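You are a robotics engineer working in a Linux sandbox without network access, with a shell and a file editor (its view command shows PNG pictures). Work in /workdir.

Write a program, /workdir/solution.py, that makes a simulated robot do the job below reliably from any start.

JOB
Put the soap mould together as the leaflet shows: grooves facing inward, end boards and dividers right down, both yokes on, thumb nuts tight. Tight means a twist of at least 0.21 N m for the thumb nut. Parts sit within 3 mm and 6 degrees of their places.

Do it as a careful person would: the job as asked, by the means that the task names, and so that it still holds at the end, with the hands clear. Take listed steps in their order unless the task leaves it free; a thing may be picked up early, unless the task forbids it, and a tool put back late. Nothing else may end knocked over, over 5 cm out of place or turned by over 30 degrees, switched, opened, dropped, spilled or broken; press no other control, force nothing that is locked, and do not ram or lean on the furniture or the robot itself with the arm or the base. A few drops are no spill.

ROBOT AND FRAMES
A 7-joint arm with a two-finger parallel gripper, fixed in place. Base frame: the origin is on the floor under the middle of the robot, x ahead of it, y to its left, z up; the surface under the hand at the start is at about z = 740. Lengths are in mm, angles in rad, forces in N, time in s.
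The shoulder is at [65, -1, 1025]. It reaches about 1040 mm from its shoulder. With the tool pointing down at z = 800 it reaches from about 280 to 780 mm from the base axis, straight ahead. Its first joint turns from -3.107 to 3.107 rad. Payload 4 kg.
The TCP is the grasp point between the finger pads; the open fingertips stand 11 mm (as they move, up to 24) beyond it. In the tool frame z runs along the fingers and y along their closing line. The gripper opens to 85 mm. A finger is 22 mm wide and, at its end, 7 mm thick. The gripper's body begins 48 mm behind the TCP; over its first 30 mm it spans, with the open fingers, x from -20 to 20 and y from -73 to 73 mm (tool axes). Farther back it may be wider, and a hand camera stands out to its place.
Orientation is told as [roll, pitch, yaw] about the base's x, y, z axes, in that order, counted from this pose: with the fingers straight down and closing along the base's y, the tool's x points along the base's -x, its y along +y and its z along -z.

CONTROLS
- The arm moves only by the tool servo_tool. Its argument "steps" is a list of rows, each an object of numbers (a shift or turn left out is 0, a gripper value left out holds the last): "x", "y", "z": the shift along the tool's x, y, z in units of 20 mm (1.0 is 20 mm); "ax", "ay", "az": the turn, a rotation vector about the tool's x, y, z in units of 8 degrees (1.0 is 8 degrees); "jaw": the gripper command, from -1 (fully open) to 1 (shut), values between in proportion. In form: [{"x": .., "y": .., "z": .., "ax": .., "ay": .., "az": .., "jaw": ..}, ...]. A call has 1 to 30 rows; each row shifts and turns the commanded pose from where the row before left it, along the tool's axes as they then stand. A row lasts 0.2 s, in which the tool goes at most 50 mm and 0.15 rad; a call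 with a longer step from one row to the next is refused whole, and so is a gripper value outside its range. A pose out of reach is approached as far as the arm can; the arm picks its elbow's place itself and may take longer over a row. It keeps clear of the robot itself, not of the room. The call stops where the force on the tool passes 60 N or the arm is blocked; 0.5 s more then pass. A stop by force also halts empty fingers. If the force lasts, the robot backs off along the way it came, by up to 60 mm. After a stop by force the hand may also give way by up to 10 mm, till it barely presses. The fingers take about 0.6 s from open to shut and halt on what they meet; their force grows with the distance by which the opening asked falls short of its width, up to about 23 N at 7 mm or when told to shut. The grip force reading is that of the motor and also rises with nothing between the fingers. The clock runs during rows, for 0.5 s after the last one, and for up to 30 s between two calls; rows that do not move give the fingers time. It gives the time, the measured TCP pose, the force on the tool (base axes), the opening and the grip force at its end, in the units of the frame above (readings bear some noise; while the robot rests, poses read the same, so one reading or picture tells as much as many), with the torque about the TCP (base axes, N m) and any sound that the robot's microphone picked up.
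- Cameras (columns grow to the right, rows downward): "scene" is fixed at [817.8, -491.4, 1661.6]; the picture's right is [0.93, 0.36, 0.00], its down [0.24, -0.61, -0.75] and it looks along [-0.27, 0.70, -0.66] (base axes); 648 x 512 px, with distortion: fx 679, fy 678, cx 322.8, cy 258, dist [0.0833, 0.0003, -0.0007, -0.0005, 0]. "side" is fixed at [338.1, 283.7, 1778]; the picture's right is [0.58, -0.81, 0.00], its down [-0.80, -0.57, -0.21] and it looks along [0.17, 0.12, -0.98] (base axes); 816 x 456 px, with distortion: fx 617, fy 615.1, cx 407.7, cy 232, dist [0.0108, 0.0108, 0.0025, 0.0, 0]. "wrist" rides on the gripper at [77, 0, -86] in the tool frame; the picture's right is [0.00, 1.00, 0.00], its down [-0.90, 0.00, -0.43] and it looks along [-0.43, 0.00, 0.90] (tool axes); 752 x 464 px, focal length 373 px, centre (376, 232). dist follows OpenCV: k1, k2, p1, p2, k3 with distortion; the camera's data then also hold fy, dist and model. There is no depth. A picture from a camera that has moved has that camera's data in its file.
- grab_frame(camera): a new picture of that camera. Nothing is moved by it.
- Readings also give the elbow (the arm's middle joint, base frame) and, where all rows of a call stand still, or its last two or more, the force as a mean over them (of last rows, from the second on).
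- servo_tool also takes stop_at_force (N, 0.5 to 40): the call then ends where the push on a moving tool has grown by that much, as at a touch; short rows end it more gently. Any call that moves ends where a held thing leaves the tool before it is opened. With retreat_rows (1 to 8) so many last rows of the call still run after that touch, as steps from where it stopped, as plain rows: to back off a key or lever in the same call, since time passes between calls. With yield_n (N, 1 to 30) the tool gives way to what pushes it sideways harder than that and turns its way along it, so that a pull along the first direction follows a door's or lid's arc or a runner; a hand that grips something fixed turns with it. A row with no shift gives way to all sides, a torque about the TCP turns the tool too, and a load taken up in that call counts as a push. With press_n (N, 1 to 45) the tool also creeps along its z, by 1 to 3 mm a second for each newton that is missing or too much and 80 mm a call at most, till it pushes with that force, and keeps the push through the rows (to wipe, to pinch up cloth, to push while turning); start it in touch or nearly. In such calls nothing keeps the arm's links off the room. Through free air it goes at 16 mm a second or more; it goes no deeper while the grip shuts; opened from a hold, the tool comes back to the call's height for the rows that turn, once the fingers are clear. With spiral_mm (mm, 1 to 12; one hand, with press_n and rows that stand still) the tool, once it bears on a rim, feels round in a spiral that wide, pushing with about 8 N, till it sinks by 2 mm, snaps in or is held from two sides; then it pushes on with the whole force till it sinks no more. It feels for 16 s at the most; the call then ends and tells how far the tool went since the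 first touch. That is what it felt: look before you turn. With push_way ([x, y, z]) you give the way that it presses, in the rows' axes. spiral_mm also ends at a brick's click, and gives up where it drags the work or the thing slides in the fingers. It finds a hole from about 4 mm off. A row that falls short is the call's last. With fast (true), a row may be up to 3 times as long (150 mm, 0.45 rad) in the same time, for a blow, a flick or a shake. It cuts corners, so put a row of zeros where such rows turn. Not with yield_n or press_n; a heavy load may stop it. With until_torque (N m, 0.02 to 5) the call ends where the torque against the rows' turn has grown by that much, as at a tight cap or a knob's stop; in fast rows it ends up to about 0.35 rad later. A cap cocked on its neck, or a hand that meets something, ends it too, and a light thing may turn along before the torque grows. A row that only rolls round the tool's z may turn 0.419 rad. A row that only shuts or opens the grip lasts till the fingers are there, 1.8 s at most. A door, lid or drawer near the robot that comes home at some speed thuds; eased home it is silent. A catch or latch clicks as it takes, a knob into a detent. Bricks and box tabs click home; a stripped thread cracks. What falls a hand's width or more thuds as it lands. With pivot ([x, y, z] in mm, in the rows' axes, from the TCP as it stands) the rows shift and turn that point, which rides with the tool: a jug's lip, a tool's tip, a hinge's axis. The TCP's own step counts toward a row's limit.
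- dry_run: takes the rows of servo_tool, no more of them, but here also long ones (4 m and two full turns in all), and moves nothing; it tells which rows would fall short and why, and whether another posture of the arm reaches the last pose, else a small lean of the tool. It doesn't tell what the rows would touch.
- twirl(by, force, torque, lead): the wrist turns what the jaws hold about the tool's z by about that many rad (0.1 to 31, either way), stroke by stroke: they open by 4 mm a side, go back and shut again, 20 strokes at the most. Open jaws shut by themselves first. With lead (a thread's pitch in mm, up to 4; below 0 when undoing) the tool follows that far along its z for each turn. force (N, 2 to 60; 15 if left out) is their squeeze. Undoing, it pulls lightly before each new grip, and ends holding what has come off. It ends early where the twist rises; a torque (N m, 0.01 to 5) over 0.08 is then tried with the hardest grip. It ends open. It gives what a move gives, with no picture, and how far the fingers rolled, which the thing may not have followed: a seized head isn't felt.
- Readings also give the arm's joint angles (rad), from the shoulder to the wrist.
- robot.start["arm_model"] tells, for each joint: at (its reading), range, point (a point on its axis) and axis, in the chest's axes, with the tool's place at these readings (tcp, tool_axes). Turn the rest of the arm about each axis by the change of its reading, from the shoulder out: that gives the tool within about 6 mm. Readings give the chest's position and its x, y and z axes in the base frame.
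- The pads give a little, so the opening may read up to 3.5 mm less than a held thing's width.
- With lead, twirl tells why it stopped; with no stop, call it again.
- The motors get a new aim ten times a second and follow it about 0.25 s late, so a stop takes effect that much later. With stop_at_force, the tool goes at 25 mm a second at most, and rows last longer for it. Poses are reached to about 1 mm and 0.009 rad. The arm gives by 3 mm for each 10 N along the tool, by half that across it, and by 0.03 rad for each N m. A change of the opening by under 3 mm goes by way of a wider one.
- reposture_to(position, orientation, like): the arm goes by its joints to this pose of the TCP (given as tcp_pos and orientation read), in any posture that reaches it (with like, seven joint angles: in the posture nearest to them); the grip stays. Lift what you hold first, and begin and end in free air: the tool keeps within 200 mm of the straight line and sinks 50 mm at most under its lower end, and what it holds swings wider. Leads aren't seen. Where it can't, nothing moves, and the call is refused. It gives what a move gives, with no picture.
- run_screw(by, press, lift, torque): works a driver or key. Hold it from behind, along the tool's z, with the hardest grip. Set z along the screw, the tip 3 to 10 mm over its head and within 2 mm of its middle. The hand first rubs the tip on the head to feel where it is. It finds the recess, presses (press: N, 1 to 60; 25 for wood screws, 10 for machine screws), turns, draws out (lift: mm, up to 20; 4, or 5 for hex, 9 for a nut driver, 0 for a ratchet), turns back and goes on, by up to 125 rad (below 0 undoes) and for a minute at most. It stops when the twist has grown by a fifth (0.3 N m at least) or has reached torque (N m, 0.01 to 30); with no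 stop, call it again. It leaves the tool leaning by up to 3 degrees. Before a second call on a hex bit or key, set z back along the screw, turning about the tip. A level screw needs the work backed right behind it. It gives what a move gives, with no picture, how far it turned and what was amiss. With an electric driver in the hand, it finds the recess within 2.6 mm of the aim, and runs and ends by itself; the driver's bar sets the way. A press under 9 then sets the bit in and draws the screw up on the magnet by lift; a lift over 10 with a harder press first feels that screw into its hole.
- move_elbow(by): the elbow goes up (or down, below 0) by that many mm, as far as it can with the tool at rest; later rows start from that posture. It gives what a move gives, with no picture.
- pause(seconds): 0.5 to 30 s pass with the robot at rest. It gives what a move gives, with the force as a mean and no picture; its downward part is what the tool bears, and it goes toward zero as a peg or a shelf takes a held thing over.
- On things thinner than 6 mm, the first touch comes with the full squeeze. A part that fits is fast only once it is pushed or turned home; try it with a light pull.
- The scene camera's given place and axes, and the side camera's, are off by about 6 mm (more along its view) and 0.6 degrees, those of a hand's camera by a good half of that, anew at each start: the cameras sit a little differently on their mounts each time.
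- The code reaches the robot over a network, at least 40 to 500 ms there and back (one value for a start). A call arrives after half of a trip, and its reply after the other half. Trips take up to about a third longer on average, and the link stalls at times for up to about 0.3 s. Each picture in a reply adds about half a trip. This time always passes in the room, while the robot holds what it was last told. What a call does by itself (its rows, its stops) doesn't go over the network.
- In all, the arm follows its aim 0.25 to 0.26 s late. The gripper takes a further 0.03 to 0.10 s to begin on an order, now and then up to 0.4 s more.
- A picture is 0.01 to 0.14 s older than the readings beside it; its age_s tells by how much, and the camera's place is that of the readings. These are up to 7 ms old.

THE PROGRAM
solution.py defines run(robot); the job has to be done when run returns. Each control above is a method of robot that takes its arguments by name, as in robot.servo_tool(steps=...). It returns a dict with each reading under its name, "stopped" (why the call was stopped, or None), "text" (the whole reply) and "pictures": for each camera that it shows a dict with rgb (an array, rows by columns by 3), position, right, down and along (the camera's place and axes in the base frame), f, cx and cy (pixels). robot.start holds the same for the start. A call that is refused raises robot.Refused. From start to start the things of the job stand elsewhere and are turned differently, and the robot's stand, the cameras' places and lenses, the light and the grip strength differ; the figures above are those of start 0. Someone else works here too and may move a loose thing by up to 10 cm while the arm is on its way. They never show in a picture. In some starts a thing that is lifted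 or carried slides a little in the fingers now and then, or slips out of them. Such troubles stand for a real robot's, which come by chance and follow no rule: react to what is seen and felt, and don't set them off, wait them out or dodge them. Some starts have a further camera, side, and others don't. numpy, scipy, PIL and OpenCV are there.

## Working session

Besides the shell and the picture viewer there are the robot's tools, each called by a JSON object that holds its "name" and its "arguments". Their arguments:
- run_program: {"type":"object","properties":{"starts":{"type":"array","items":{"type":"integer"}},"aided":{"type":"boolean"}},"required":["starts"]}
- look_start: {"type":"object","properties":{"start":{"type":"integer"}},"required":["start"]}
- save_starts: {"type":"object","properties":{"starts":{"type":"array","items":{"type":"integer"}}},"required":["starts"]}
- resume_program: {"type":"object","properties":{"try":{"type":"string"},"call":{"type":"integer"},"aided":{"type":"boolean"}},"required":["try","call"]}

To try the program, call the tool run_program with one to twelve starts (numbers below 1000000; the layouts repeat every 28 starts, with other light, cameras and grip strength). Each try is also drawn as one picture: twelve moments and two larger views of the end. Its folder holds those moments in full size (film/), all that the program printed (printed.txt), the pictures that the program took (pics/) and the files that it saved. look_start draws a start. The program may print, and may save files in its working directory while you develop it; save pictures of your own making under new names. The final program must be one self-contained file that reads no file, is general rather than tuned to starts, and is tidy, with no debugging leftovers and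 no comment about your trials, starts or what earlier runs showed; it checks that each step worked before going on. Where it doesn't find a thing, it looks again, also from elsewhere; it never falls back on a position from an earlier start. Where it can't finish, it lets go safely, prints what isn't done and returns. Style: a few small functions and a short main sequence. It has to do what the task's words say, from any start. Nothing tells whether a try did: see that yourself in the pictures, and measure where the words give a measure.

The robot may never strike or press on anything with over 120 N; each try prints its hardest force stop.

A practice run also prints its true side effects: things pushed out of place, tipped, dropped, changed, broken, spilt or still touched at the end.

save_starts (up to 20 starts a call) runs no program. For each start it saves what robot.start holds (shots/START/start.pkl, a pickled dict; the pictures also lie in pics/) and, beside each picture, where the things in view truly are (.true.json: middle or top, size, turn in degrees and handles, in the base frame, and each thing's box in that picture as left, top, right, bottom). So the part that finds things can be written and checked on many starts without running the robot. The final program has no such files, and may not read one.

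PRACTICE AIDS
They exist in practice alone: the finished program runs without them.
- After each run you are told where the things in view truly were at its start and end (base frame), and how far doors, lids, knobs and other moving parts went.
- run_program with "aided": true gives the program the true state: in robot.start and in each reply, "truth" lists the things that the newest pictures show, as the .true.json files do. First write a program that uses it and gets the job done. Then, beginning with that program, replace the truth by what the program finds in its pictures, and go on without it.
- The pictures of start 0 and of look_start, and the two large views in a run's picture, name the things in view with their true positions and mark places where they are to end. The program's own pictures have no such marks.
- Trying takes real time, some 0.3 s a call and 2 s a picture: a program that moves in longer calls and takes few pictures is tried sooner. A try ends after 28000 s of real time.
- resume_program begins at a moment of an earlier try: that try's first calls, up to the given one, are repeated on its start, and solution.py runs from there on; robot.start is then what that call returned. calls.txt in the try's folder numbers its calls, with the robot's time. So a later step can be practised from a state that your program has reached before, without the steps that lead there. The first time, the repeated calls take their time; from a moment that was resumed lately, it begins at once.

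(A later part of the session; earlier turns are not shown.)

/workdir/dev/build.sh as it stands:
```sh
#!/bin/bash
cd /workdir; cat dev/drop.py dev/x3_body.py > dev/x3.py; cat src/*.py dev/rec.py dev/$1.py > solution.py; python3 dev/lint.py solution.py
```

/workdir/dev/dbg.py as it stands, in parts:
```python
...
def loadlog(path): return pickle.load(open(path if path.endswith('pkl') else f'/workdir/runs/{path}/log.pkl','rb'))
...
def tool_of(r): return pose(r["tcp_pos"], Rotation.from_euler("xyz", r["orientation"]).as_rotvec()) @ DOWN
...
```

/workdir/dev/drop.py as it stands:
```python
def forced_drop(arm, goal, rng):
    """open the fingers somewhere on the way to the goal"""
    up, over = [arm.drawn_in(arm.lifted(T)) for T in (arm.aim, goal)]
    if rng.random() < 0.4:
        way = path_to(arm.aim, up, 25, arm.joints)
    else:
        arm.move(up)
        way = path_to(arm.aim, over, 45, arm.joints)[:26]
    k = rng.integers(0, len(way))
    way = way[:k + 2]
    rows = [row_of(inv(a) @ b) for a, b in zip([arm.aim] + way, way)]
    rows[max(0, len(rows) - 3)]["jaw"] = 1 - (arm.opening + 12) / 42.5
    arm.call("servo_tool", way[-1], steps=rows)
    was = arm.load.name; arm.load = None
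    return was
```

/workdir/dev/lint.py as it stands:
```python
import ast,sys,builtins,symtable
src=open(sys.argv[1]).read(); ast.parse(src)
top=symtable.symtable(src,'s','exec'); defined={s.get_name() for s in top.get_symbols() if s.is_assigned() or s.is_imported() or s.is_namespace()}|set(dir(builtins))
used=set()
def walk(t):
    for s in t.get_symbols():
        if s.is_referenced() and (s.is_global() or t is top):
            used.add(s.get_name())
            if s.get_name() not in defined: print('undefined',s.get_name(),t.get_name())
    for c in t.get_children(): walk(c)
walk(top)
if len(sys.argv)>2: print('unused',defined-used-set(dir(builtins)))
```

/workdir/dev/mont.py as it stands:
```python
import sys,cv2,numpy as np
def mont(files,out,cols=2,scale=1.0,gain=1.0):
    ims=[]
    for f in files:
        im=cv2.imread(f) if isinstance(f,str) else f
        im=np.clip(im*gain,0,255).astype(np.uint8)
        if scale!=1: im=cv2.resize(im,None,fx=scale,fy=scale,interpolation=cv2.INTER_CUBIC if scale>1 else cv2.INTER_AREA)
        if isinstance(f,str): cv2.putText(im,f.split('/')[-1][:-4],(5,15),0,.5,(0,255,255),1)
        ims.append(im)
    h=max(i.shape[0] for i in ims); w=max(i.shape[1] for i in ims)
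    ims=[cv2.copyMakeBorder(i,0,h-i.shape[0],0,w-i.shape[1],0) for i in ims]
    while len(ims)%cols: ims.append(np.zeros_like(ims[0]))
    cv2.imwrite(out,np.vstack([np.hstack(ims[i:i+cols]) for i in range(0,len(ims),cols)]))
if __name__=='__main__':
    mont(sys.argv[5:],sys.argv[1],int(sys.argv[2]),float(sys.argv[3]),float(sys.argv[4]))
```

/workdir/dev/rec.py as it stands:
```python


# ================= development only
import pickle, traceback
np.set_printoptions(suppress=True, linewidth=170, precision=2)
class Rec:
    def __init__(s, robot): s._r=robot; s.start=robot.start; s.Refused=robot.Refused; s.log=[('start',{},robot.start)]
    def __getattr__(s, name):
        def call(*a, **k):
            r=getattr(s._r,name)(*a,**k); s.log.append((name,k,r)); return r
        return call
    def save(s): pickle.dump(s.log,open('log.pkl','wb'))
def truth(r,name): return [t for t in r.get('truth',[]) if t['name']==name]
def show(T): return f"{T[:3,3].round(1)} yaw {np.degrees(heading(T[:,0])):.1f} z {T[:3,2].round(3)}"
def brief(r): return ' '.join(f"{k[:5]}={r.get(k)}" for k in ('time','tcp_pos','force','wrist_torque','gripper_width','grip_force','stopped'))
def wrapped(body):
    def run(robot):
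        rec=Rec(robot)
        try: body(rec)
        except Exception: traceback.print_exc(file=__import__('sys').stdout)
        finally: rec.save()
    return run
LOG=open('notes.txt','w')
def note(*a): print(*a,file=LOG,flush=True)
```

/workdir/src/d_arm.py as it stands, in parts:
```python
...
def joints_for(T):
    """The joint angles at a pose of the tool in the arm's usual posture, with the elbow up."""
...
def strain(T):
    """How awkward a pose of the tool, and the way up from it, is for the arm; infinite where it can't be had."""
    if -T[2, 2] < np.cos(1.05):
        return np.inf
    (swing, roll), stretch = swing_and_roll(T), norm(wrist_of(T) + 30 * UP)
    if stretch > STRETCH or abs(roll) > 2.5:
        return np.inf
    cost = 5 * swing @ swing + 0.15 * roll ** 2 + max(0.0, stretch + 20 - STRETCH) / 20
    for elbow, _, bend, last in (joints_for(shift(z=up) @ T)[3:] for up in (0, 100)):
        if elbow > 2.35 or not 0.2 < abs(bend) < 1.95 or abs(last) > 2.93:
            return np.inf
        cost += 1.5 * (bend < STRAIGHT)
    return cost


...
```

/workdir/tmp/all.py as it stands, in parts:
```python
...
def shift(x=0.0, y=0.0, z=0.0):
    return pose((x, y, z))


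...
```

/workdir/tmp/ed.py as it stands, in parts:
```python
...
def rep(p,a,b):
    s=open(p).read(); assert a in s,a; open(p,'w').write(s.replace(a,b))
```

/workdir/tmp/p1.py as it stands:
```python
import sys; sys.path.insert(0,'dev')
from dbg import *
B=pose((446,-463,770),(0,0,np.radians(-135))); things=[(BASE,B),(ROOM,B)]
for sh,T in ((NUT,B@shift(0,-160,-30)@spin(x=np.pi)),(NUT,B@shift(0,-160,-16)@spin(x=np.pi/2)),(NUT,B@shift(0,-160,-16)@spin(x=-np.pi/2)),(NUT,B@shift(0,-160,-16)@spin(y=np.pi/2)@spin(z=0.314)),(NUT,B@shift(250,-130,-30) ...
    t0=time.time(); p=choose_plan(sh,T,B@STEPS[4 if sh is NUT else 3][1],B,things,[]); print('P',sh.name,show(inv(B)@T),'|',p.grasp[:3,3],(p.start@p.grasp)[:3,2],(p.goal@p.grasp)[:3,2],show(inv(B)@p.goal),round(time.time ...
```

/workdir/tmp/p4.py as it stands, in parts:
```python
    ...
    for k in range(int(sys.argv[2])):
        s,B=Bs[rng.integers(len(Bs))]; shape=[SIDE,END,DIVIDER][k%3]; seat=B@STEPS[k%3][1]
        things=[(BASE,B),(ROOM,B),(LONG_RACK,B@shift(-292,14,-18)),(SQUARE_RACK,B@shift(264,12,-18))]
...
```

```bash
cd /workdir; for r in 034_start110 034_start111; do echo == $r; grep -v -e '^spot' -e '^rack' -e '  hold' -e gripped -e '  hover' runs/$r/notes.txt | cut -c1-170; done; cat > tmp/r2.py <<'E'
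import sys; sys.path.insert(0,'dev')
from dbg import *
for run in sys.argv[1:]:
    log=loadlog(run); prev=None
    for i,(n,k,r) in enumerate(log):
        if 'joint angles' not in r: continue
        q=np.array(r['joint angles'])
        if n in('reposture_to','move_elbow') or abs(q[4])>1.8 or 'out of reach' in r.get('text',''): print(i,n[:6],len(k.get('steps',[])),r['time'],np.array(r['tcp_pos']),q,r.get('gripper_width'),str(r.get('stopped') or '')[:60], 'SHORT' if 'out of reach' in r['text'] else '')
    del log
E
python3 tmp/r2.py 034_start110 034_start111
```

```text
== 034_start110
base first [ 376.7 -462.6  768.3] yaw 45.0 z [-0. -0.  1.] 0.9055611105303322
base [ 375.9 -462.9  770.1] yaw -134.9 z [ 0. -0.  1.] 0.8996037850876538
examined grooved side [ 649.5 -290.6  798.3] yaw 50.4 z [-0.01  0.01  1.  ] 0.7711292232825099
  lowered (0, 0) True [ 0.67 -0.66 -0.23] [-0.4, 0.1, 0.4]
MESS DONE 36
strays grooved side 43 [('[ 276.  -396.5  746.1] yaw 19.6 z [ 0.34 -0.94  0.01]', 0.88), ('[ 276.  -396.5  746.1] yaw 19.6 z [ 0.34 -0.94  0.01]', 0.88), ('[ 371.5 -304.8
  plan [-47.87  24.05 -27.5 ] [ 0.3  -0.96  0.  ] 55.0 [  0.  -61.5  11.1] yaw 180.0 z [0.   0.74 0.67] 43
  lowered (0, 0) True [-1.44  0.21  0.37] [-0.4, 1.1, 0.8]
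base again [-0.   -0.15  0.  ] [-0.  -0.  -0.1] 0.87
strays grooved side 84 [('[ 256.7 -332.2  746.2] yaw -135.8 z [-0.7   0.72 -0.  ]', 0.78), ('[ 256.7 -332.2  746.2] yaw -135.8 z [-0.7   0.72 -0.  ]', 0.78), ('[ 256.7 -3
  plan [ -5.06  24.5  -27.5 ] [ 0.48 -0.88  0.  ] 55.0 [  0.  -61.5  11.1] yaw 180.0 z [0.   0.74 0.67] 84
  lowered (0, 0) True [ 0.72  0.26 -0.04] [0.0, -0.1, 0.3]
base again [ 0.07 -0.04 -0.  ] [ 0.    0.   -0.01] 0.86
strays grooved side 124 [('[ 325.  -410.   740.2] yaw -135.0 z [ 0.01 -0.   -1.  ]', 0.72), ('[ 324.8 -410.2  740.2] yaw -134.9 z [ 0.01 -0.01 -1.  ]', 0.72), ('[ 324.8 -
  plan [ -1.36   0.   -60.12] [ 0.04 -0.    1.  ] 12.0 [   3.2 -172.5  -26.7] yaw 15.0 z [ 0.12 -0.46 -0.88] 124
TROUBLE the grooved side slipped out of the fingers 138 time=440.9 tcp_p=[295.1, -363.9, 885.6] force=[0.5, 0.4, 1.2] wrist=[0.02, 0.0, 0.01] gripp=85.3 grip_=0.0 stopp=N
base again [-0.15 -0.24  0.  ] [-0.    0.    0.05] 0.89
strays grooved side 151 [('[ 268.9 -350.1  746.4] yaw -120.9 z [-0.86  0.51  0.01]', 0.82), ('[ 268.9 -350.1  746.4] yaw -120.9 z [-0.86  0.51  0.01]', 0.82), ('[ 268.9 -
  plan [ 38.72  24.39 -27.5 ] [ 0.56 -0.83  0.  ] 55.0 [  0.  -61.5  11.1] yaw 180.0 z [-0.    0.74  0.67] 151
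TROUBLE the grooved side slipped out of the fingers 162 time=528.3 tcp_p=[285.9, -376.7, 827.5] force=[-0.9, -0.7, -0.7] wrist=[-0.01, 0.01, 0.03] gripp=85.3 grip_=0.0 st
base again [-0.01 -0.25  0.  ] [-0.    0.   -0.01] 0.9
strays grooved side 175 [('[ 267.7 -351.2  746.2] yaw -121.0 z [-0.86  0.52 -0.  ]', 0.81), ('[ 267.7 -351.2  746.2] yaw -121.0 z [-0.86  0.52 -0.  ]', 0.81), ('[ 267.7 -
  plan [ -5.06  24.5  -27.5 ] [ 0.48 -0.88  0.  ] 55.0 [ -0.  -61.5  11.1] yaw 180.0 z [0.   0.74 0.67] 175
  lowered (0, 0) True [-0.12 -0.32 -0.1 ] [-0.1, -0.8, 1.3]
base again [ 0.05 -0.04  0.  ] [ 0.    0.   -0.05] 0.86
strays grooved side 217 [('[ 322.9 -411.   795.2] yaw 45.2 z [-0.01  0.    1.  ]', 0.78), ('[ 322.9 -411.   795.2] yaw 45.2 z [-0.01  0.    1.  ]', 0.78), ('[ 322.9 -411.
  plan [ 0.   -0.    1.65] [-0.  0. -1.] 12.0 [-0. 36. 47.] yaw 180.0 z [ 0. -0.  1.] 217
  lowered (0, 0) True [ 0.04 -0.17 -0.2 ] [0.1, 1.6, 0.2]
  seated [ 0.24 -0.09 -0.22] [ 0.44 -0.19  0.06] 0.71
examined grooved side [ 607.6 -255.9  798.6] yaw -129.6 z [ 0. -0.  1.] 0.8236635559916655
  plan [-0.    0.   -3.35] [ 0. -0. -1.] 12.0 [ -0. -36.  47.] yaw 0.0 z [-0.  0.  1.] 251
  lowered (0, 0) True [-0.5   0.34  0.04] [0.5, 0.5, 0.5]
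  seated [-0.67  0.04 -0.37] [-0.86  0.3   0.32] 0.76
examined end board [ 234.6 -625.3  798.7] yaw 45.2 z [0. 0. 1.] 0.7564726823921085
  lowered (0, 0) True [-0.02 -0.21 -0.78] [-1.1, 0.6, 0.2]
MESS DONE 304
strays end board 311 [('[ 216.5 -363.2  743.6] yaw -74.3 z [-0.96 -0.27 -0.01]', 0.79), ('[ 216.5 -363.2  743.6] yaw -74.3 z [-0.96 -0.27 -0.01]', 0.79), ('[ 128.8 -181.6
  plan [ -0.    17.42 -20.61] [ 0.   -0.7  -0.72] 67.0 [  -0.  -160.    24.9] yaw -90.0 z [0. 0. 1.] 311
  lowered (0, 0) True [0.13 0.1  0.02] [-0.2, 0.3, 1.0]
base again [-0.11 -0.07 -0.  ] [-0.  0. -0.] 0.87
strays end board 345 [('[ 261.1 -351.1  794.9] yaw -44.7 z [-0.01 -0.    1.  ]', 0.76), ('[ 397.3 -333.8  888.4] yaw -129.7 z [-0.76 -0.07  0.65]', 0.8), ('[ 244.8 -337.1
  plan [ 0.   -0.    9.63] [-0.  0. -1.] 8.0 [-64.1   0.   55. ] yaw 90.0 z [-0. -0.  1.] 345
  lowered (0, 0) True [ 0.25  0.23 -0.6 ] [-0.6, 0.6, 0.9]
  seated [-0.23 -0.06 -0.02] [-1.69  1.51  0.56] 0.59
examined end board [ 273.2 -664.2  798.5] yaw 45.2 z [-0.01  0.01  1.  ] 0.7026999624340872
  plan [ 1.66 -0.    9.55] [-0.1  0.  -1. ] 8.0 [64.1  0.  55. ] yaw -90.0 z [-0. -0.  1.] 376
  lowered (0, 0) True [ 0.05  0.23 -1.07] [0.1, 0.4, 2.0]
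  seated [-0.1  -0.37 -0.64] [ 0.4  -1.04  0.39] 0.67
examined divider [ 202.7 -735.4  798.4] yaw 45.1 z [-0.    0.01  1.  ] 0.7478843662943325
  plan [ 4.89 -0.   -2.19] [-0.3   0.   -0.96] 4.0 [-21.5   0.   55. ] yaw -90.0 z [0. 0. 1.] 406
TROUBLE the divider slipped out of the fingers 420 time=1220.9 tcp_p=[214.7, -715.6, 979.2] force=[0.6, 0.3, -0.4] wrist=[0.0, 0.01, 0.0] gripp=85.1 grip_=0.1 stopp=None
base again [ 0.1  -0.13 -0.  ] [ 0.    0.   -0.01] 0.88
strays divider 434 [('[ 202.1 -736.   799. ] yaw -135.1 z [-0.   -0.01  1.  ]', 0.67), ('[ 202.1 -736.   799. ] yaw -135.1 z [-0.   -0.01  1.  ]', 0.67), ('[ 163.9 -696.9
strays divider 440 [('[ 202.  -735.9  798.9] yaw 44.9 z [-0.   -0.01  1.  ]', 0.66), ('[ 202.  -735.9  798.9] yaw 44.9 z [-0.   -0.01  1.  ]', 0.66), ('[ 163.8 -696.9  79
examined divider [ 202.3 -735.8  799.2] yaw 45.0 z [-0.01  0.01  1.  ] 0.7231407004110587
  plan [ 4.89 -0.   -2.19] [-0.3   0.   -0.96] 4.0 [-21.5   0.   55. ] yaw 90.0 z [0. 0. 1.] 446
  lowered (0, 0) True [ 0.59 -0.1  -0.1 ] [-0.5, 0.6, -0.5]
  seated [-0.67  0.09 -0.14] [-2.4   0.85  0.3 ] 0.61
examined divider [ 163.8 -696.7  798.8] yaw 45.2 z [ 0.04 -0.04  1.  ] 0.6700932930239335
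  lowered (0, 0) True [ 0.55 -0.1  -0.53] [-0.1, -1.0, 1.3]
MESS DONE 501
strays divider 508 [('[ 273.9 -306.8  742.1] yaw 164.5 z [0.27 0.96 0.  ]', 0.82), ('[ 273.9 -306.8  742.1] yaw 164.5 z [0.27 0.96 0.  ]', 0.82), ('[ 398.1 -354.5  854.9]
  plan [  0.    15.56 -27.5 ] [-0. -1.  0.] 67.0 [  19.3 -179.6  -28.1] yaw 44.5 z [ 0.7  -0.71 -0.  ] 508
  lowered (0, 0) True [-0.24 -1.25  1.68] [0.1, -0.4, 1.0]
base again [ 0.1  -0.27  0.  ] [ 0.    0.   -0.07] 0.85
strays divider 543 [('[ 234.2 -349.3  741.7] yaw -89.6 z [-1.   -0.01 -0.01]', 0.85), ('[ 234.2 -349.3  741.7] yaw 90.4 z [-1.   -0.01 -0.01]', 0.85), ('[ 234.2 -349.3  7
  plan [ -0.    18.59 -21.8 ] [ 0.   -0.76 -0.64] 67.0 [  -0.  -160.    24.9] yaw 90.0 z [ 0. -0.  1.] 543
  lowered (0, 0) True [ 0.72 -0.31 -2.55] [0.4, -0.2, 1.3]
base again [ 0.02 -0.08 -0.  ] [ 0.    0.   -0.03] 0.87
strays divider 578 [('[ 263.4 -349.4  795.2] yaw -45.0 z [-0. -0.  1.]', 0.76), ('[ 263.4 -349.4  795.2] yaw 135.0 z [-0. -0.  1.]', 0.76), ('[ 263.4 -349.4  795.3] yaw -
  plan [ 0.   -0.   -1.45] [-0.  0. -1.] 4.0 [21.5  0.  55. ] yaw 90.0 z [-0.  0.  1.] 578
  lowered (0, 0) True [ 0.34 -0.19 -0.68] [-0.4, -0.3, 0.1]
  seated [0.55 0.09 0.01] [ 1.39 -1.06  0.2 ] 0.64
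== 034_start111
base first [ 411.6 -428.3  775.5] yaw 44.7 z [0. 0. 1.] 0.9014364803227509
base [ 410.4 -427.9  770.4] yaw -135.3 z [0. 0. 1.] 0.8843961119506558
examined grooved side [ 651.6 -280.1  798.7] yaw 44.2 z [-0.01  0.01  1.  ] 0.740103695561964
  plan [ 0.   -0.   -3.35] [-0.  0. -1.] 12.0 [-0. 36. 47.] yaw 180.0 z [-0. -0.  1.] 15
  lowered (0, 0) True [ 0.09 -0.57 -0.12] [-0.6, 0.4, -0.6]
  seated [ 0.34  0.37 -0.9 ] [-0.49  0.05 -0.26] 0.69
examined grooved side [ 613.6 -240.5  799. ] yaw -135.8 z [ 0.01 -0.    1.  ] 0.790494740171168
  lowered (0, 0) True [ 0.3  -0.76  0.22] [0.5, -0.2, 0.1]
MESS DONE 70
strays grooved side 77 [('[ 344.8 -324.   745.6] yaw 68.3 z [ 0.93 -0.37 -0.01]', 0.82), ('[ 344.8 -324.   745.6] yaw 68.3 z [ 0.93 -0.37 -0.01]', 0.82), ('[ 344.8 -324. 
  plan [ -5.06  24.5  -27.5 ] [ 0.48 -0.88  0.  ] 55.0 [  0.  -61.5  11.1] yaw 180.0 z [0.   0.74 0.67] 77
  lowered (0, 0) True [-0.07 -0.29 -0.67] [-0.7, 0.6, 0.6]
  seated [0.58 1.02 8.95] [ 1.72  0.49 -0.07] 0.16
  seated [ 2.68  0.7  10.42] [2.18 0.45 0.34] 0.32
base again [-0.09 -0.01 -0.  ] [ 0.   -0.    0.07] 0.82
strays grooved side 127 [('[ 384.  -351.7  901.7] yaw 171.7 z [ 0.71  0.7  -0.01]', 0.48), ('[ 355.8 -379.2  752.7] yaw -135.2 z [-0.04 -0.04 -1.  ]', 0.42), ('[ 360.4 -3
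examined grooved side [ 357.5 -376.3  795. ] yaw 44.8 z [0. 0. 1.] 0.7238952409769994
  plan [-0.    0.    1.65] [ 0. -0. -1.] 12.0 [  0. -36.  47.] yaw -0.0 z [0. 0. 1.] 133
  lowered (0, 0) True [-0.52  0.05 -0.19] [-0.6, -0.4, 0.0]
  seated [-0.48 -0.47 -0.6 ] [-0.28 -0.28  0.18] 0.75
examined end board [ 269.5 -590.1  798.6] yaw 44.9 z [0.01 0.01 1.  ] 0.7256852628432803
  plan [-0.    0.    9.63] [ 0. -0. -1.] 8.0 [-64.1  -0.   55. ] yaw -90.0 z [0. 0. 1.] 166
  lowered (0, 0) True [ 0.36  0.21 -0.89] [0.1, 0.6, 0.5]
  seated [-0.03  0.17  0.1 ] [-1.65  1.66 -0.2 ] 0.66
examined end board [ 307.8 -628.9  798.9] yaw 45.1 z [-0.02  0.03  1.  ] 0.6740882754926822
  lowered (0, 0) True [ 0.61  0.23 -1.18] [-0.4, -0.2, 0.6]
MESS DONE 221
strays end board 228 [('[ 253.2 -303.6  743.3] yaw 74.8 z [-0.96  0.26 -0.02]', 0.66), ('[ 253.2 -303.6  743.3] yaw -105.2 z [-0.96  0.26 -0.02]', 0.66), ('[ 253.2 -303.6
  plan [ -0.   -14.76 -27.5 ] [0. 1. 0.] 67.0 [  19.4 -179.5  -26.4] yaw -135.2 z [ 0.7  -0.71  0.  ] 228
  lowered (0, 0) True [ 0.35 -0.23 -0.66] [0.2, -0.3, 0.9]
base again [-0.25 -0.15 -0.  ] [-0.   -0.    0.03] 0.85
strays end board 263 [('[ 271.  -313.2  743.2] yaw -90.6 z [-1.    0.01 -0.01]', 0.72), ('[ 271.  -313.2  743.2] yaw -90.6 z [-1.    0.01 -0.01]', 0.72), ('[ 365.7 -416.1
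  plan [ -0.    17.42 -20.61] [ 0.   -0.7  -0.72] 67.0 [  -0.  -160.    24.6] yaw -90.0 z [-0.  0.  1.] 263
  lowered (0, 0) True [-0.39  0.45 -0.11] [0.1, 0.5, -0.1]
base again [-0.16 -0.5  -0.  ] [-0.   -0.    0.01] 0.85
strays end board 298 [('[ 296.2 -315.6  795.4] yaw 133.7 z [-0.01  0.    1.  ]', 0.74), ('[ 296.2 -315.7  795.4] yaw 133.7 z [-0.01  0.    1.  ]', 0.74), ('[ 328.1 -457.5
  plan [-1.66  0.    9.55] [ 0.1 -0.  -1. ] 8.0 [64.1  0.  55. ] yaw -90.0 z [-0.  0.  1.] 298
  lowered (0, 0) True [ 0.73 -0.83 -0.93] [0.2, 0.1, 0.7]
  seated [-0.68  0.67 -0.35] [ 2.19 -0.58 -0.52] 0.62
examined divider [ 236.8 -700.1  798.8] yaw 45.0 z [ 0.01 -0.01  1.  ] 0.781441793633056
  lowered (0, 0) True [ 0.03 -0.64 -0.8 ] [0.0, 0.1, 1.1]
MESS DONE 352
strays divider 360 [('[ 269.9 -285.   741.4] yaw 31.4 z [-0.52  0.85 -0.02]', 0.72), ('[ 269.9 -285.   741.4] yaw 31.4 z [-0.52  0.85 -0.02]', 0.72), ('[ 419.7 -311.   88
  plan [ -0.   -15.56 -27.5 ] [0. 1. 0.] 67.0 [ -23.5 -174.3  -28.4] yaw 121.4 z [-0.85 -0.52 -0.  ] 360
  lowered (0, 0) True [ 1.08  0.12 -0.56] [0.1, 0.3, 0.5]
base again [-0.07  0.11 -0.  ] [-0.   -0.   -0.01] 0.82
strays divider 394 [('[ 304.9 -288.8  741.9] yaw -14.2 z [ 0.24  0.97 -0.01]', 0.76), ('[ 304.9 -288.8  741.9] yaw 165.8 z [ 0.24  0.97 -0.01]', 0.76), ('[ 258.8 -209.7  
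  plan [  0.   -18.22 -20.61] [-0.    0.7  -0.72] 67.0 [  -0.  -160.    24.6] yaw 90.0 z [ 0. -0.  1.] 394
  lowered (0, 0) True [ 0.09 -1.7  -0.18] [-0.8, 0.3, 0.5]
base again [-0.29 -0.08  0.  ] [ 0.   -0.    0.07] 0.83
strays divider 428 [('[ 295.1 -316.8  795.9] yaw -43.9 z [-0.01  0.    1.  ]', 0.75), ('[ 295.1 -316.8  795.8] yaw 136.1 z [-0.01  0.    1.  ]', 0.75), ('[ 295.1 -316.7  
  plan [ 0.   -0.   -1.45] [-0.  0. -1.] 4.0 [-21.5   0.   55. ] yaw 90.0 z [ 0. -0.  1.] 428
  lowered (0, 0) True [ 0.38 -0.49 -0.48] [0.1, 0.8, 1.1]
  seated [-0.42  0.54  0.68] [ 0.21  1.37 -0.06] 0.65
examined divider [ 197.3 -659.8  799. ] yaw 44.7 z [0.   0.01 1.  ] 0.686910873759337
  plan [-0.    0.   -1.45] [ 0. -0. -1.] 4.0 [21.5 -0.  55. ] yaw -90.0 z [0. 0. 1.] 458
  lowered (0, 0) True [-0.24  0.28 -0.65] [-0.6, 0.4, 0.4]
  seated [ 0.73  0.47 -0.32] [ 0.88 -0.88  0.26] 0.7
8 move_e 0 23.1 [ 380.9 -459.7  908.3] [-1.04  0.71 -0.14  1.28  0.1   1.15  1.68] 85.2  SHORT
65 move_e 0 197.2 [ 283.4 -371.6  866.4] [-0.69  0.54  0.49  1.83 -0.32  0.85 -2.59] 85.2  SHORT
186 move_e 0 624.9 [ 303.8 -397.1  925.6] [-2.16  0.72 -0.92  2.04 -0.65  0.48  2.99] 54.6  SHORT
198 move_e 0 653.2 [ 283.6 -370.8  865.7] [-1.46  0.6  -0.64  1.81  0.46  0.88  2.96] 84.9  SHORT
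468 move_e 0 1389.7 [ 391.6 -435.8  917.3] [-0.7   0.69  0.41  1.33 -0.28  1.18 -0.5 ] 85.2  SHORT
537 move_e 0 1570.2 [ 260.5 -350.6  899.9] [-0.91  0.4   0.2   1.88 -0.1   0.87 -1.29] 85.0  SHORT
570 move_e 0 1668.2 [ 389.7 -452.   947.6] [-1.02  0.67 -0.14  1.22  0.09  1.25  1.49] 85.0  SHORT
99 move_e 0 267.7 [ 318.5 -335.7  866.2] [-0.54  0.53  0.54  1.86 -0.35  0.85 -2.68] 85.2  SHORT
264 move_e 0 738.8 [ 251.3 -311.4  871.9] [-1.7   0.54 -0.02  2.32 -1.24  0.86  2.8 ] 85.1  SHORT
329 move_e 0 903.5 [ 277.2 -661.   871.7] [-0.75  1.06  0.34  1.11  0.73  1.02 -1.85] 84.5  SHORT
341 move_e 0 931.8 [ 285.1 -309.7  930.4] [-2.15  0.56 -0.65  2.3  -1.13  0.71  3.05] 4.1  SHORT
```

```bash
cd /workdir; cat > tmp/r3.py <<'E'
import sys; sys.path.insert(0,'dev')
from dbg import *
log=loadlog(sys.argv[1])
for lo,hi in zip(*[iter(map(int,sys.argv[2:]))]*2):
    for i,(n,k,r) in enumerate(log):
        if lo<=i<hi and 'joint angles' in r and len(k.get('steps',[0,0]))>1: print(i,n[:6],len(k.get('steps',[])),np.array(r['tcp_pos']),np.array(r['joint angles']),joints_for(tool_of(r))[3:],r.get('gripper_width'),str(r.get('stopped') or '')[:30],'SHORT' if 'out of reach' in r['text'] else '')
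    print()
E
python3 tmp/r3.py 034_start110 43 72 182 204 311 335
```

```text
43 servo_ 30 [ 204.9 -391.4  869.2] [-1.02  0.57  0.62  1.88 -0.73  1.03 -0.77] [ 1.86 -0.4   0.87 -1.09] 85.0  
45 servo_ 6 [ 206.  -392.   821.8] [-1.04  0.65  0.56  1.92 -0.81  0.93 -0.68] [ 1.9  -0.44  0.74 -1.02] 85.0  
48 servo_ 6 [ 211.9 -389.5  803.9] [-1.06  0.69  0.54  1.93 -0.85  0.9  -0.64] [ 1.92 -0.48  0.7  -0.99] 66.7  
49 servo_ 13 [ 221.4 -385.9  769.4] [-1.07  0.76  0.49  1.96 -0.93  0.82 -0.58] [ 1.94 -0.55  0.61 -0.93] 66.7  
51 servo_ 7 [ 222.1 -385.6  789.2] [-1.04  0.72  0.52  1.95 -0.89  0.85 -0.63] [ 1.93 -0.51  0.65 -0.97] 55.4  
52 servo_ 8 [ 222.4 -385.6  915.6] [-0.94  0.48  0.65  1.83 -0.65  1.12 -0.9 ] [ 1.81 -0.37  0.98 -1.18] 55.4  
53 servo_ 13 [ 272.9 -427.7  925.7] [-1.28  0.44  0.35  2.13 -1.37  0.89  0.43] [ 2.12 -1.31  0.74  0.38] 55.4  
54 servo_ 7 [ 272.5 -427.4  829.8] [-1.34  0.69  0.29  2.18 -1.66  0.9   0.82] [ 2.17  1.5  -0.72 -2.3 ] 55.4  
55 servo_ 2 [ 272.3 -427.7  831.1] [-1.34  0.69  0.29  2.18 -1.66  0.9   0.82] [ 2.17  1.51 -0.72 -2.31] 55.4  
57 servo_ 7 [ 272.  -427.6  803.1] [-1.35  0.77  0.28  2.19 -1.73  0.91  0.92] [ 2.18  1.42 -0.72 -2.18] 55.4  
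58 servo_ 8 [ 272.6 -427.8  795.2] [-1.35  0.79  0.28  2.18 -1.75  0.92  0.94] [ 2.17  1.4  -0.73 -2.15] 55.4  
59 servo_ 10 [ 271.1 -428.4  780.3] [-1.35  0.83  0.28  2.18 -1.78  0.94  0.99] [ 2.17  1.36 -0.74 -2.09] 55.4 stopped in row 9: the force on 
61 servo_ 7 [ 241.2 -416.8  813. ] [-1.41  0.74  0.32  2.22 -1.65  0.96  0.94] [ 2.21  1.51 -0.75 -2.18] 61.4  
63 servo_ 7 [ 242.9 -416.4  898.5] [-1.36  0.5   0.37  2.18 -1.41  0.94  0.61] [ 2.17 -1.34  0.77  0.56] 85.2  
64 servo_ 24 [ 283.1 -371.2  866.2] [-0.38  0.68  1.    1.84 -0.68  1.   -2.25] [ 1.82  0.    0.81 -2.9 ] 85.2  
65 move_e 0 [ 283.4 -371.6  866.4] [-0.69  0.54  0.49  1.83 -0.32  0.85 -2.59] [ 1.82  0.01  0.81 -2.9 ] 85.2  SHORT
66 servo_ 7 [ 284.2 -370.1  779.2] [-0.76  0.7   0.39  1.91 -0.42  0.62 -2.51] [ 1.9   0.01  0.57 -2.91] 85.2  
67 servo_ 11 [ 284.2 -371.   762.9] [-0.78  0.73  0.36  1.91 -0.45  0.58 -2.48] [ 1.9  -0.01  0.53 -2.89] 85.2 stopped in row 8: the force on 
68 servo_ 25 [ 292.7 -379.4  762.6] [-0.78  0.75  0.37  1.87 -0.45  0.61 -2.5 ] [ 1.86 -0.    0.55 -2.91] 85.2 stopped in row 10: the force o 
69 servo_ 9 [ 287.5 -375.5  761.8] [-0.78  0.74  0.37  1.9  -0.46  0.58 -2.48] [ 1.89  0.    0.52 -2.9 ] 86.0  
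70 servo_ 7 [ 284.  -371.8  856.9] [-0.68  0.56  0.5   1.84 -0.35  0.83 -2.56] [ 1.83  0.    0.78 -2.9 ] 85.3  
71 servo_ 2 [ 288.1 -375.6  866.3] [-0.69  0.54  0.48  1.82 -0.33  0.85 -2.59] [ 1.81  0.    0.81 -2.9 ] 85.3  

182 servo_ 7 [ 294.  -361.4  789.6] [-0.29  0.73  0.51  2.06  0.44  0.38 -1.84] [ 2.05  1.    0.6  -2.36] 54.6  
183 servo_ 8 [ 295.5 -361.9  916.7] [-0.28  0.44  0.51  1.95  0.42  0.75 -1.68] [ 1.94  0.67  0.86 -1.93] 54.6  
184 servo_ 30 [ 301.5 -391.6  929.1] [-2.18  0.67 -1.08  2.06 -0.13  0.38  1.96] [ 2.09 -1.11  0.76  2.86] 54.6  
185 servo_ 7 [ 303.7 -397.1  925.6] [-2.3   0.92 -1.23  2.04  0.09  0.39  2.3 ] [ 2.06 -1.22  0.92 -2.8 ] 54.6  
186 move_e 0 [ 303.8 -397.1  925.6] [-2.16  0.72 -0.92  2.04 -0.65  0.48  2.99] [ 2.06 -1.22  0.92 -2.8 ] 54.6  SHORT
187 servo_ 7 [ 302.4 -396.6  831.4] [-2.18  1.04 -0.97  2.09 -0.3   0.2   2.86] [ 2.11 -1.44  0.86 -2.45] 54.6  
188 servo_ 2 [ 302.4 -396.6  830.3] [-2.19  1.06 -0.99  2.09 -0.19  0.19  2.76] [ 2.11 -1.44  0.86 -2.44] 54.6  
190 servo_ 7 [ 301.2 -396.1  805.6] [-2.18  1.13 -0.97  2.09 -0.07  0.15  2.69] [ 2.11 -1.5   0.85 -2.36] 54.6  
191 servo_ 8 [ 301.4 -396.3  797.8] [-2.18  1.15 -0.96  2.09 -0.06  0.13  2.69] [ 2.11 -1.51  0.85 -2.33] 54.6  
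192 servo_ 10 [ 301.2 -396.   782.6] [-2.17  1.19 -0.95  2.08 -0.04  0.11  2.7 ] [ 2.1  -1.54  0.85 -2.28] 54.6 stopped in row 8: the force on 
194 servo_ 7 [ 267.4 -394.   813.2] [-2.28  1.12 -0.99  2.09 -0.03  0.22  2.69] [ 2.11 -1.39  0.88 -2.38] 60.0  
196 servo_ 7 [ 266.6 -393.3  900.2] [-2.36  0.93 -1.13  2.07 -0.09  0.4   2.58] [ 2.09 -1.21  0.94 -2.68] 84.9  
197 servo_ 22 [ 284.1 -370.9  865.2] [-1.57  0.67 -0.83  1.8   0.61  0.94  2.82] [ 1.82  0.    0.8  -2.91] 84.9  
198 move_e 0 [ 283.6 -370.8  865.7] [-1.46  0.6  -0.64  1.81  0.46  0.88  2.96] [ 1.82  0.    0.81 -2.91] 84.9  SHORT
199 servo_ 7 [ 283.9 -370.7  779. ] [-1.44  0.78 -0.62  1.88  0.68  0.7   2.78] [ 1.89  0.    0.57 -2.9 ] 84.9  
200 servo_ 11 [ 284.2 -371.2  754.6] [-1.41  0.83 -0.57  1.89  0.72  0.65  2.74] [ 1.9  -0.    0.51 -2.9 ] 84.9  
201 servo_ 24 [ 311.9 -398.3  754. ] [-1.38  0.88 -0.59  1.75  0.7   0.73  2.77] [ 1.77 -0.    0.59 -2.92] 84.9  
202 servo_ 18 [ 285.3 -371.4  754.3] [-1.41  0.83 -0.57  1.89  0.72  0.65  2.74] [ 1.9  -0.    0.51 -2.9 ] 84.9  
203 servo_ 7 [ 284.9 -369.9  866.7] [-1.54  0.65 -0.78  1.8   0.56  0.93  2.87] [ 1.82 -0.    0.81 -2.9 ] 84.9  

311 servo_ 11 [ 197.9 -368.1  871.6] [-2.18  0.8  -0.64  1.88 -0.41  0.9   2.23] [ 1.9  -0.81  1.14  2.61] 85.1  
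312 servo_ 6 [ 197.3 -367.7  799.3] [-2.15  0.96 -0.6   1.9  -0.38  0.75  2.3 ] [ 1.92 -0.88  1.01  2.76] 85.1  
315 servo_ 8 [ 221.1 -361.6  776.2] [-2.11  1.01 -0.61  1.94 -0.39  0.64  2.31] [ 1.95 -0.96  0.95  2.82] 78.8  
316 servo_ 2 [ 220.9 -361.6  776.3] [-2.12  1.01 -0.62  1.94 -0.4   0.64  2.31] [ 1.96 -0.97  0.95  2.82] 78.8  
317 servo_ 10 [ 236.1 -357.   760.1] [-2.09  1.05 -0.62  1.96 -0.41  0.57  2.32] [ 1.97 -1.04  0.91  2.87] 78.8  
319 servo_ 7 [ 236.4 -356.4  780.3] [-2.09  1.   -0.63  1.96 -0.41  0.61  2.29] [ 1.97 -0.99  0.94  2.81] 66.4  
320 servo_ 8 [ 235.8 -356.7  906.7] [-2.13  0.7  -0.69  1.92 -0.46  0.89  2.14] [ 1.94 -0.84  1.14  2.51] 66.4  
321 servo_ 28 [ 250.  -362.2  919.3] [-1.45  0.71  0.08  1.56 -0.6   1.49 -0.58] [ 1.56 -0.56  1.46 -0.62] 66.4  
322 servo_ 7 [ 251.5 -362.8  824.9] [-1.46  0.88  0.06  1.6  -0.62  1.31 -0.47] [ 1.6  -0.58  1.29 -0.51] 66.4  
323 servo_ 2 [ 251.5 -362.9  825.2] [-1.46  0.88  0.06  1.6  -0.62  1.31 -0.47] [ 1.6  -0.58  1.29 -0.51] 66.4  
325 servo_ 7 [ 249.1 -362.8  797.1] [-1.47  0.93  0.06  1.6  -0.62  1.27 -0.43] [ 1.6  -0.59  1.25 -0.47] 66.4  
326 servo_ 2 [ 249.2 -362.9  797.4] [-1.46  0.93  0.07  1.6  -0.62  1.27 -0.45] [ 1.59 -0.58  1.25 -0.49] 66.4  
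327 servo_ 9 [ 249.5 -363.6  788.9] [-1.46  0.95  0.06  1.59 -0.62  1.26 -0.44] [ 1.59 -0.58  1.23 -0.48] 66.4  
328 servo_ 10 [ 249.2 -363.3  774.1] [-1.46  0.98  0.06  1.59 -0.63  1.24 -0.42] [ 1.59 -0.59  1.21 -0.46] 66.4 stopped in row 8: the force on 
330 servo_ 7 [ 226.8 -386.2  806.2] [-1.49  0.95  0.08  1.51 -0.59  1.35 -0.45] [ 1.51 -0.54  1.32 -0.5 ] 72.5  
332 servo_ 6 [ 227.6 -387.4  877.3] [-1.49  0.83  0.1   1.48 -0.58  1.48 -0.53] [ 1.48 -0.53  1.45 -0.57] 85.4  
333 servo_ 12 [ 365.7 -476.7  946.8] [-0.85  0.69  0.29  1.2  -0.19  1.27 -1.04] [ 1.19 -0.    1.26 -1.18] 85.4  
```

```bash
cd /workdir; python3 - <<'E'
import sys; sys.path.insert(0,'tmp')
from ed import *
p='src/d_arm.py'
rep(p,'''    for elbow, _, bend, last in (joints_for(shift(z=up) @ T)[3:] for up in (0, 100)):
        if elbow > 2.35 or not 0.2 < abs(bend) < 1.95 or abs(last) > 2.93:''','''    for elbow, twist, bend, last in (joints_for(shift(z=up) @ T)[3:] for up in (0, 120)):
        if elbow > 2.35 or not 0.2 < abs(bend) < 1.95 or abs(last) > 2.93 or abs(twist + last - roll) > np.pi:''')
E
sed -i 's/shape=\[SIDE,END,DIVIDER\]\[k%3\]; seat=B@STEPS\[k%3\]\[1\]/j=[0,1,0,2][k%4]; shape=[SIDE,END,DIVIDER][j]; seat=B@STEPS[j][1]/' tmp/p4.py
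(timeout 400 python3 tmp/p4.py 1 40 > tmp/p4a.out 2>&1 &) ; timeout 400 python3 tmp/p4.py 2 40 > tmp/p4b.out 2>&1; sleep 20; cat tmp/p4a.out tmp/p4b.out | grep -v '^\[' | sed 's/^[0-9]* [0-9]* //; s/ -\?[0-9]* -\?[0-9]* \[/ [/; s/\] [0-9]*$/]/' | sort | uniq -c; python3 tmp/p1.py | cut -c1-200
```

```text
     10 divider ['flat', 'up', 'seat']
     10 divider ['up', 'seat']
      8 end board ['flat', 'up', 'seat']
     12 end board ['up', 'seat']
     40 grooved side ['prop', 'seat']
P thumb nut [  -0. -160.  -30.] yaw -0.0 z [ 0. -0. -1.] | [-13.41  -0.   -25.01] [-0.55 -0.55 -0.62] [ 0.36  0.62 -0.7 ] [  -7.2 -161.9   -7.3] yaw -165.0 z [-0.96 -0.26  0.13] 6.2
P thumb nut [  -0. -160.  -16.] yaw -0.0 z [ 0. -1.  0.] | [19.32 -0.    7.41] [ 0.57 -0.2  -0.8 ] [-0.6  -0.6  -0.54] [90.   0.  79.5] yaw 180.0 z [-0.  0.  1.] 0.6
P thumb nut [  -0. -160.  -16.] yaw -0.0 z [-0.  1.  0.] | [-20.66   0.    -1.44] [-0.34 -0.1  -0.94] [-0.3  -0.67 -0.68] [   3.  -157.    -6.2] yaw 23.4 z [0.41 0.41 0.82] 1.4
P thumb nut [  -0. -160.  -16.] yaw 90.0 z [ 1. -0.  0.] | [-19.32   0.     7.41] [ 0.57  0.2  -0.8 ] [ 0.83  0.13 -0.54] [90.   0.  79.5] yaw 144.0 z [-0. -0.  1.] 0.8
P thumb nut [ 250. -130.  -30.] yaw -0.0 z [ 0. -0. -1.] | [-13.41  -0.   -25.01] [-0.55 -0.55 -0.62] [ 0.36  0.62 -0.7 ] [  -7.2 -161.9   -7.3] yaw -165.0 z [-0.96 -0.26  0.13] 6.2
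P thumb nut [ -0. 120. -30.] yaw -0.0 z [ 0. -0. -1.] | [  1.3   -0.   -26.44] [ 0.05 -0.09 -1.  ] [ 0.07 -0.07 -1.  ] [  -0. -160.  -23.] yaw -93.0 z [ 0. -0. -1.] 116.8
P thumb nut [  0. -85. -30.] yaw -0.0 z [ 0. -0. -1.] | [ 13.41   0.   -25.01] [ 0.7  -0.36 -0.62] [ 0.48  0.53 -0.7 ] [  -7.4 -160.4   -7.3] yaw 3.0 z [-0.99 -0.05  0.13] 3.9
P clamp yoke [  -0. -160.  -30.] yaw -0.0 z [ 0. -0. -1.] | [-44.66   0.   -24.4 ] [-0.57 -0.57 -0.59] [ 0.41  0.71 -0.57] [  -7.8 -162.1   24.7] yaw -165.0 z [-0.91 -0.24  0.32] 1.7
P clamp yoke [-400. -100.  -30.] yaw -0.0 z [ 0. -0. -1.] | [ 44.66  -0.   -24.4 ] [ 0.57  0.57 -0.59] [ 0.41  0.71 -0.57] [  -7.8 -162.1   24.7] yaw 15.0 z [-0.91 -0.24  0.32] 1.1
P clamp yoke [  -0. -160.  -30.] yaw 90.0 z [ 0. -0. -1.] | [ 29.68  -0.   -29.36] [-0.03  0.03 -1.  ] [-0.04  0.   -1.  ] [  -0. -160.  -30.] yaw 135.0 z [ 0.  0. -1.] 12.2
```

```bash
cd /workdir; bash dev/build.sh full | grep -v ' top$'; du -sh runs; df -h . | tail -1
```

```text
9.0G	runs
/dev/vda        252G   11G   71G  14% /
```

{"name": "run_program", "arguments": {"starts": [108,112,113,114], "aided": true}}

```text
start 108: the program ran to its end; ended at 3383 s after 997 calls; force stops 0; side effects: none; picture: runs/035_start108/film.png
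truly, at the start (base frame, mm): grooved side middle [733.0, -198.0, 771.0], turned -135.0 degrees; end board middle [375.0, -555.0, 771.0], turned -135.0 degrees; divider middle [305.0, -626.0, 771.0], turned -135.0 degrees; clamp yoke middle [721.0, -38.0, 751.0], turned -161.0 degrees; grooved side middle [771.0, -237.0, 771.0], turned 45.0 degrees; end board middle [414.0, -594.0, 771.0], turned -135.0 degrees; divider middle [344.0, -665.0, 771.0], turned -135.0 degrees; clamp yoke middle [584.0, -140.0, 748.0], turned -95.0 degrees; thumb nut middle [347.0, -474.0, 759.0], turned 52.0 degrees; thumb nut middle [191.0, -542.0, 747.0], turned 134.0 degrees; dividers board middle [340.0, -590.0, 746.0], turned -135.0 degrees
truly, at the end (base frame, mm): grooved side middle [492.0, -367.0, 789.0], turned -135.0 degrees; end board middle [563.0, -348.0, 797.0], turned -45.0 degrees; divider middle [533.0, -377.0, 797.0], turned 135.0 degrees; clamp yoke middle [454.0, -455.0, 818.0], turned 135.0 degrees; grooved side middle [543.0, -418.0, 789.0], turned 45.0 degrees; end board middle [472.0, -437.0, 797.0], turned -45.0 degrees; divider middle [503.0, -408.0, 797.0], turned 135.0 degrees; clamp yoke middle [580.0, -329.0, 818.0], turned -45.0 degrees; thumb nut middle [453.0, -456.0, 834.0], turned 81.0 degrees; thumb nut middle [581.0, -329.0, 834.0], turned 134.0 degrees; mould base middle [517.0, -392.0, 791.0], turned -135.0 degrees; dividers board middle [337.0, -590.0, 746.0], turned -135.0 degrees; mould leaflet middle [765.0, -582.0, 873.0], turned -131.0 degrees; sides board middle [733.0, -198.0, 746.0], turned -135.0 degrees
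Trying again: the divider slipped out of the fingers
Trying again: reposture_to was refused: it found no way there; nothing moved
Trying again: reposture_to was refused: it found no way there; nothing moved
Trying again: reposture_to was refused: it found no way there; nothing moved
Trying again: reposture_to was refused: it found no way there; nothing moved
Trying again: the divider slipped out of the fingers
Trying again: the divider slipped out of the fingers
Trying again: the divider slipped out of the fingers
The mould is together and both thumb nuts are tight.

start 112: the program ran to its end; ended at 1719 s after 539 calls; force stops 0; side effects: none; picture: runs/035_start112/film.png
truly, at the start (base frame, mm): grooved side middle [289.0, 640.0, 771.0], turned -42.0 degrees; end board middle [654.0, 264.0, 771.0], turned -46.0 degrees; divider middle [723.0, 191.0, 771.0], turned -46.0 degrees; clamp yoke middle [154.0, 570.0, 755.0], turned -142.0 degrees; grooved side middle [326.0, 681.0, 771.0], turned 138.0 degrees; end board middle [693.0, 302.0, 771.0], turned -46.0 degrees; divider middle [763.0, 229.0, 771.0], turned -46.0 degrees; clamp yoke middle [252.0, 465.0, 748.0], turned 130.0 degrees; thumb nut middle [538.0, 221.0, 750.0], turned 90.0 degrees; thumb nut middle [699.0, 127.0, 759.0], turned 111.0 degrees; mould base middle [498.0, 411.0, 791.0], turned -45.0 degrees; sides board middle [289.0, 640.0, 746.0], turned -42.0 degrees
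truly, at the end (base frame, mm): grooved side middle [472.0, 386.0, 789.0], turned -45.0 degrees; end board middle [452.0, 456.0, 797.0], turned 45.0 degrees; divider middle [513.0, 396.0, 797.0], turned 45.0 degrees; clamp yoke middle [561.0, 346.0, 818.0], turned -135.0 degrees; grooved side middle [523.0, 437.0, 789.0], turned 135.0 degrees; end board middle [543.0, 366.0, 797.0], turned 45.0 degrees; divider middle [483.0, 426.0, 797.0], turned 45.0 degrees; clamp yoke middle [434.0, 475.0, 818.0], turned 45.0 degrees; thumb nut middle [435.0, 475.0, 834.0], turned 80.0 degrees; thumb nut middle [561.0, 347.0, 834.0], turned 148.0 degrees; mould base middle [498.0, 411.0, 791.0], turned -45.0 degrees; dividers board middle [689.0, 228.0, 746.0], turned -46.0 degrees; mould leaflet middle [726.0, 625.0, 873.0], turned -47.0 degrees; sides board middle [290.0, 641.0, 746.0], turned -42.0 degrees
Trying again: the divider slipped out of the fingers
Trying again: the divider slipped out of the fingers
Trying again: the thumb nut slipped out of the fingers
The mould is together and both thumb nuts are tight.

start 113: the program ran to its end; ended at 1120 s after 414 calls; force stops 0; side effects: none; picture: runs/035_start113/film.png
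truly, at the start (base frame, mm): grooved side middle [657.0, 349.0, 771.0], turned -87.0 degrees; end board middle [658.0, -177.0, 771.0], turned -90.0 degrees; divider middle [658.0, -277.0, 771.0], turned -90.0 degrees; clamp yoke middle [518.0, 476.0, 755.0], turned -37.0 degrees; grooved side middle [712.0, 352.0, 771.0], turned 93.0 degrees; end board middle [713.0, -177.0, 771.0], turned -90.0 degrees; divider middle [713.0, -277.0, 771.0], turned -90.0 degrees; clamp yoke middle [605.0, 251.0, 757.0], turned -59.0 degrees; thumb nut middle [540.0, -108.0, 747.0], turned 162.0 degrees; thumb nut middle [542.0, -284.0, 754.0], turned -96.0 degrees; dividers board middle [658.0, -227.0, 746.0], turned -90.0 degrees
truly, at the end (base frame, mm): grooved side middle [607.0, 37.0, 790.0], turned -90.0 degrees; end board middle [643.0, -26.0, 797.0], turned 180.0 degrees; divider middle [644.0, 59.0, 797.0], turned 0.0 degrees; clamp yoke middle [550.0, 506.0, 755.0], turned -48.0 degrees; grooved side middle [679.0, 37.0, 790.0], turned 90.0 degrees; end board middle [644.0, 102.0, 797.0], turned 0.0 degrees; divider middle [642.0, 15.0, 797.0], turned 0.0 degrees; clamp yoke middle [643.0, 128.0, 818.0], turned 0.0 degrees; thumb nut middle [540.0, -108.0, 747.0], turned 162.0 degrees; thumb nut middle [542.0, -284.0, 754.0], turned -96.0 degrees; sides board middle [657.0, 349.0, 746.0], turned -87.0 degrees
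Trying again: the end board slipped out of the fingers
Trying again: the divider slipped out of the fingers
Trying again: the clamp yoke slipped out of the fingers
Stopped: the fingers have no room beside the clamp yoke. Not done: the second clamp yoke, the first thumb nut, the second thumb nut.

start 114: the program ran to its end; ended at 1491 s after 412 calls; force stops 0; side effects: none; picture: runs/035_start114/film.png
truly, at the start (base frame, mm): grooved side middle [713.0, -152.0, 771.0], turned -138.0 degrees; end board middle [336.0, -513.0, 771.0], turned -140.0 degrees; divider middle [260.0, -577.0, 771.0], turned -140.0 degrees; clamp yoke middle [696.0, -38.0, 760.0], turned -153.0 degrees; grooved side middle [750.0, -192.0, 771.0], turned 42.0 degrees; end board middle [372.0, -555.0, 771.0], turned -140.0 degrees; divider middle [296.0, -619.0, 771.0], turned -140.0 degrees; clamp yoke middle [573.0, -158.0, 755.0], turned -9.0 degrees; thumb nut middle [274.0, -366.0, 747.0], turned -126.0 degrees; thumb nut middle [193.0, -528.0, 759.0], turned -69.0 degrees; mould base middle [482.0, -357.0, 791.0], turned -135.0 degrees; sides board middle [713.0, -152.0, 746.0], turned -138.0 degrees
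truly, at the end (base frame, mm): grooved side middle [457.0, -331.0, 789.0], turned -135.0 degrees; end board middle [436.0, -401.0, 797.0], turned -45.0 degrees; divider middle [467.0, -372.0, 797.0], turned -45.0 degrees; clamp yoke middle [546.0, -293.0, 818.0], turned 136.0 degrees; grooved side middle [507.0, -382.0, 789.0], turned 45.0 degrees; end board middle [528.0, -311.0, 797.0], turned -45.0 degrees; divider middle [498.0, -341.0, 797.0], turned -45.0 degrees; clamp yoke middle [418.0, -419.0, 818.0], turned -46.0 degrees; thumb nut middle [418.0, -420.0, 834.0], turned -134.0 degrees; thumb nut middle [545.0, -293.0, 834.0], turned -83.0 degrees; mould base middle [481.0, -357.0, 791.0], turned -135.0 degrees; dividers board middle [297.0, -544.0, 746.0], turned -140.0 degrees; mould leaflet middle [692.0, -592.0, 873.0], turned -139.0 degrees; sides board middle [712.0, -151.0, 746.0], turned -138.0 degrees
Trying again: the clamp yoke slipped out of the fingers
Trying again: the fingers missed the thumb nut
The mould is together and both thumb nuts are tight.
```

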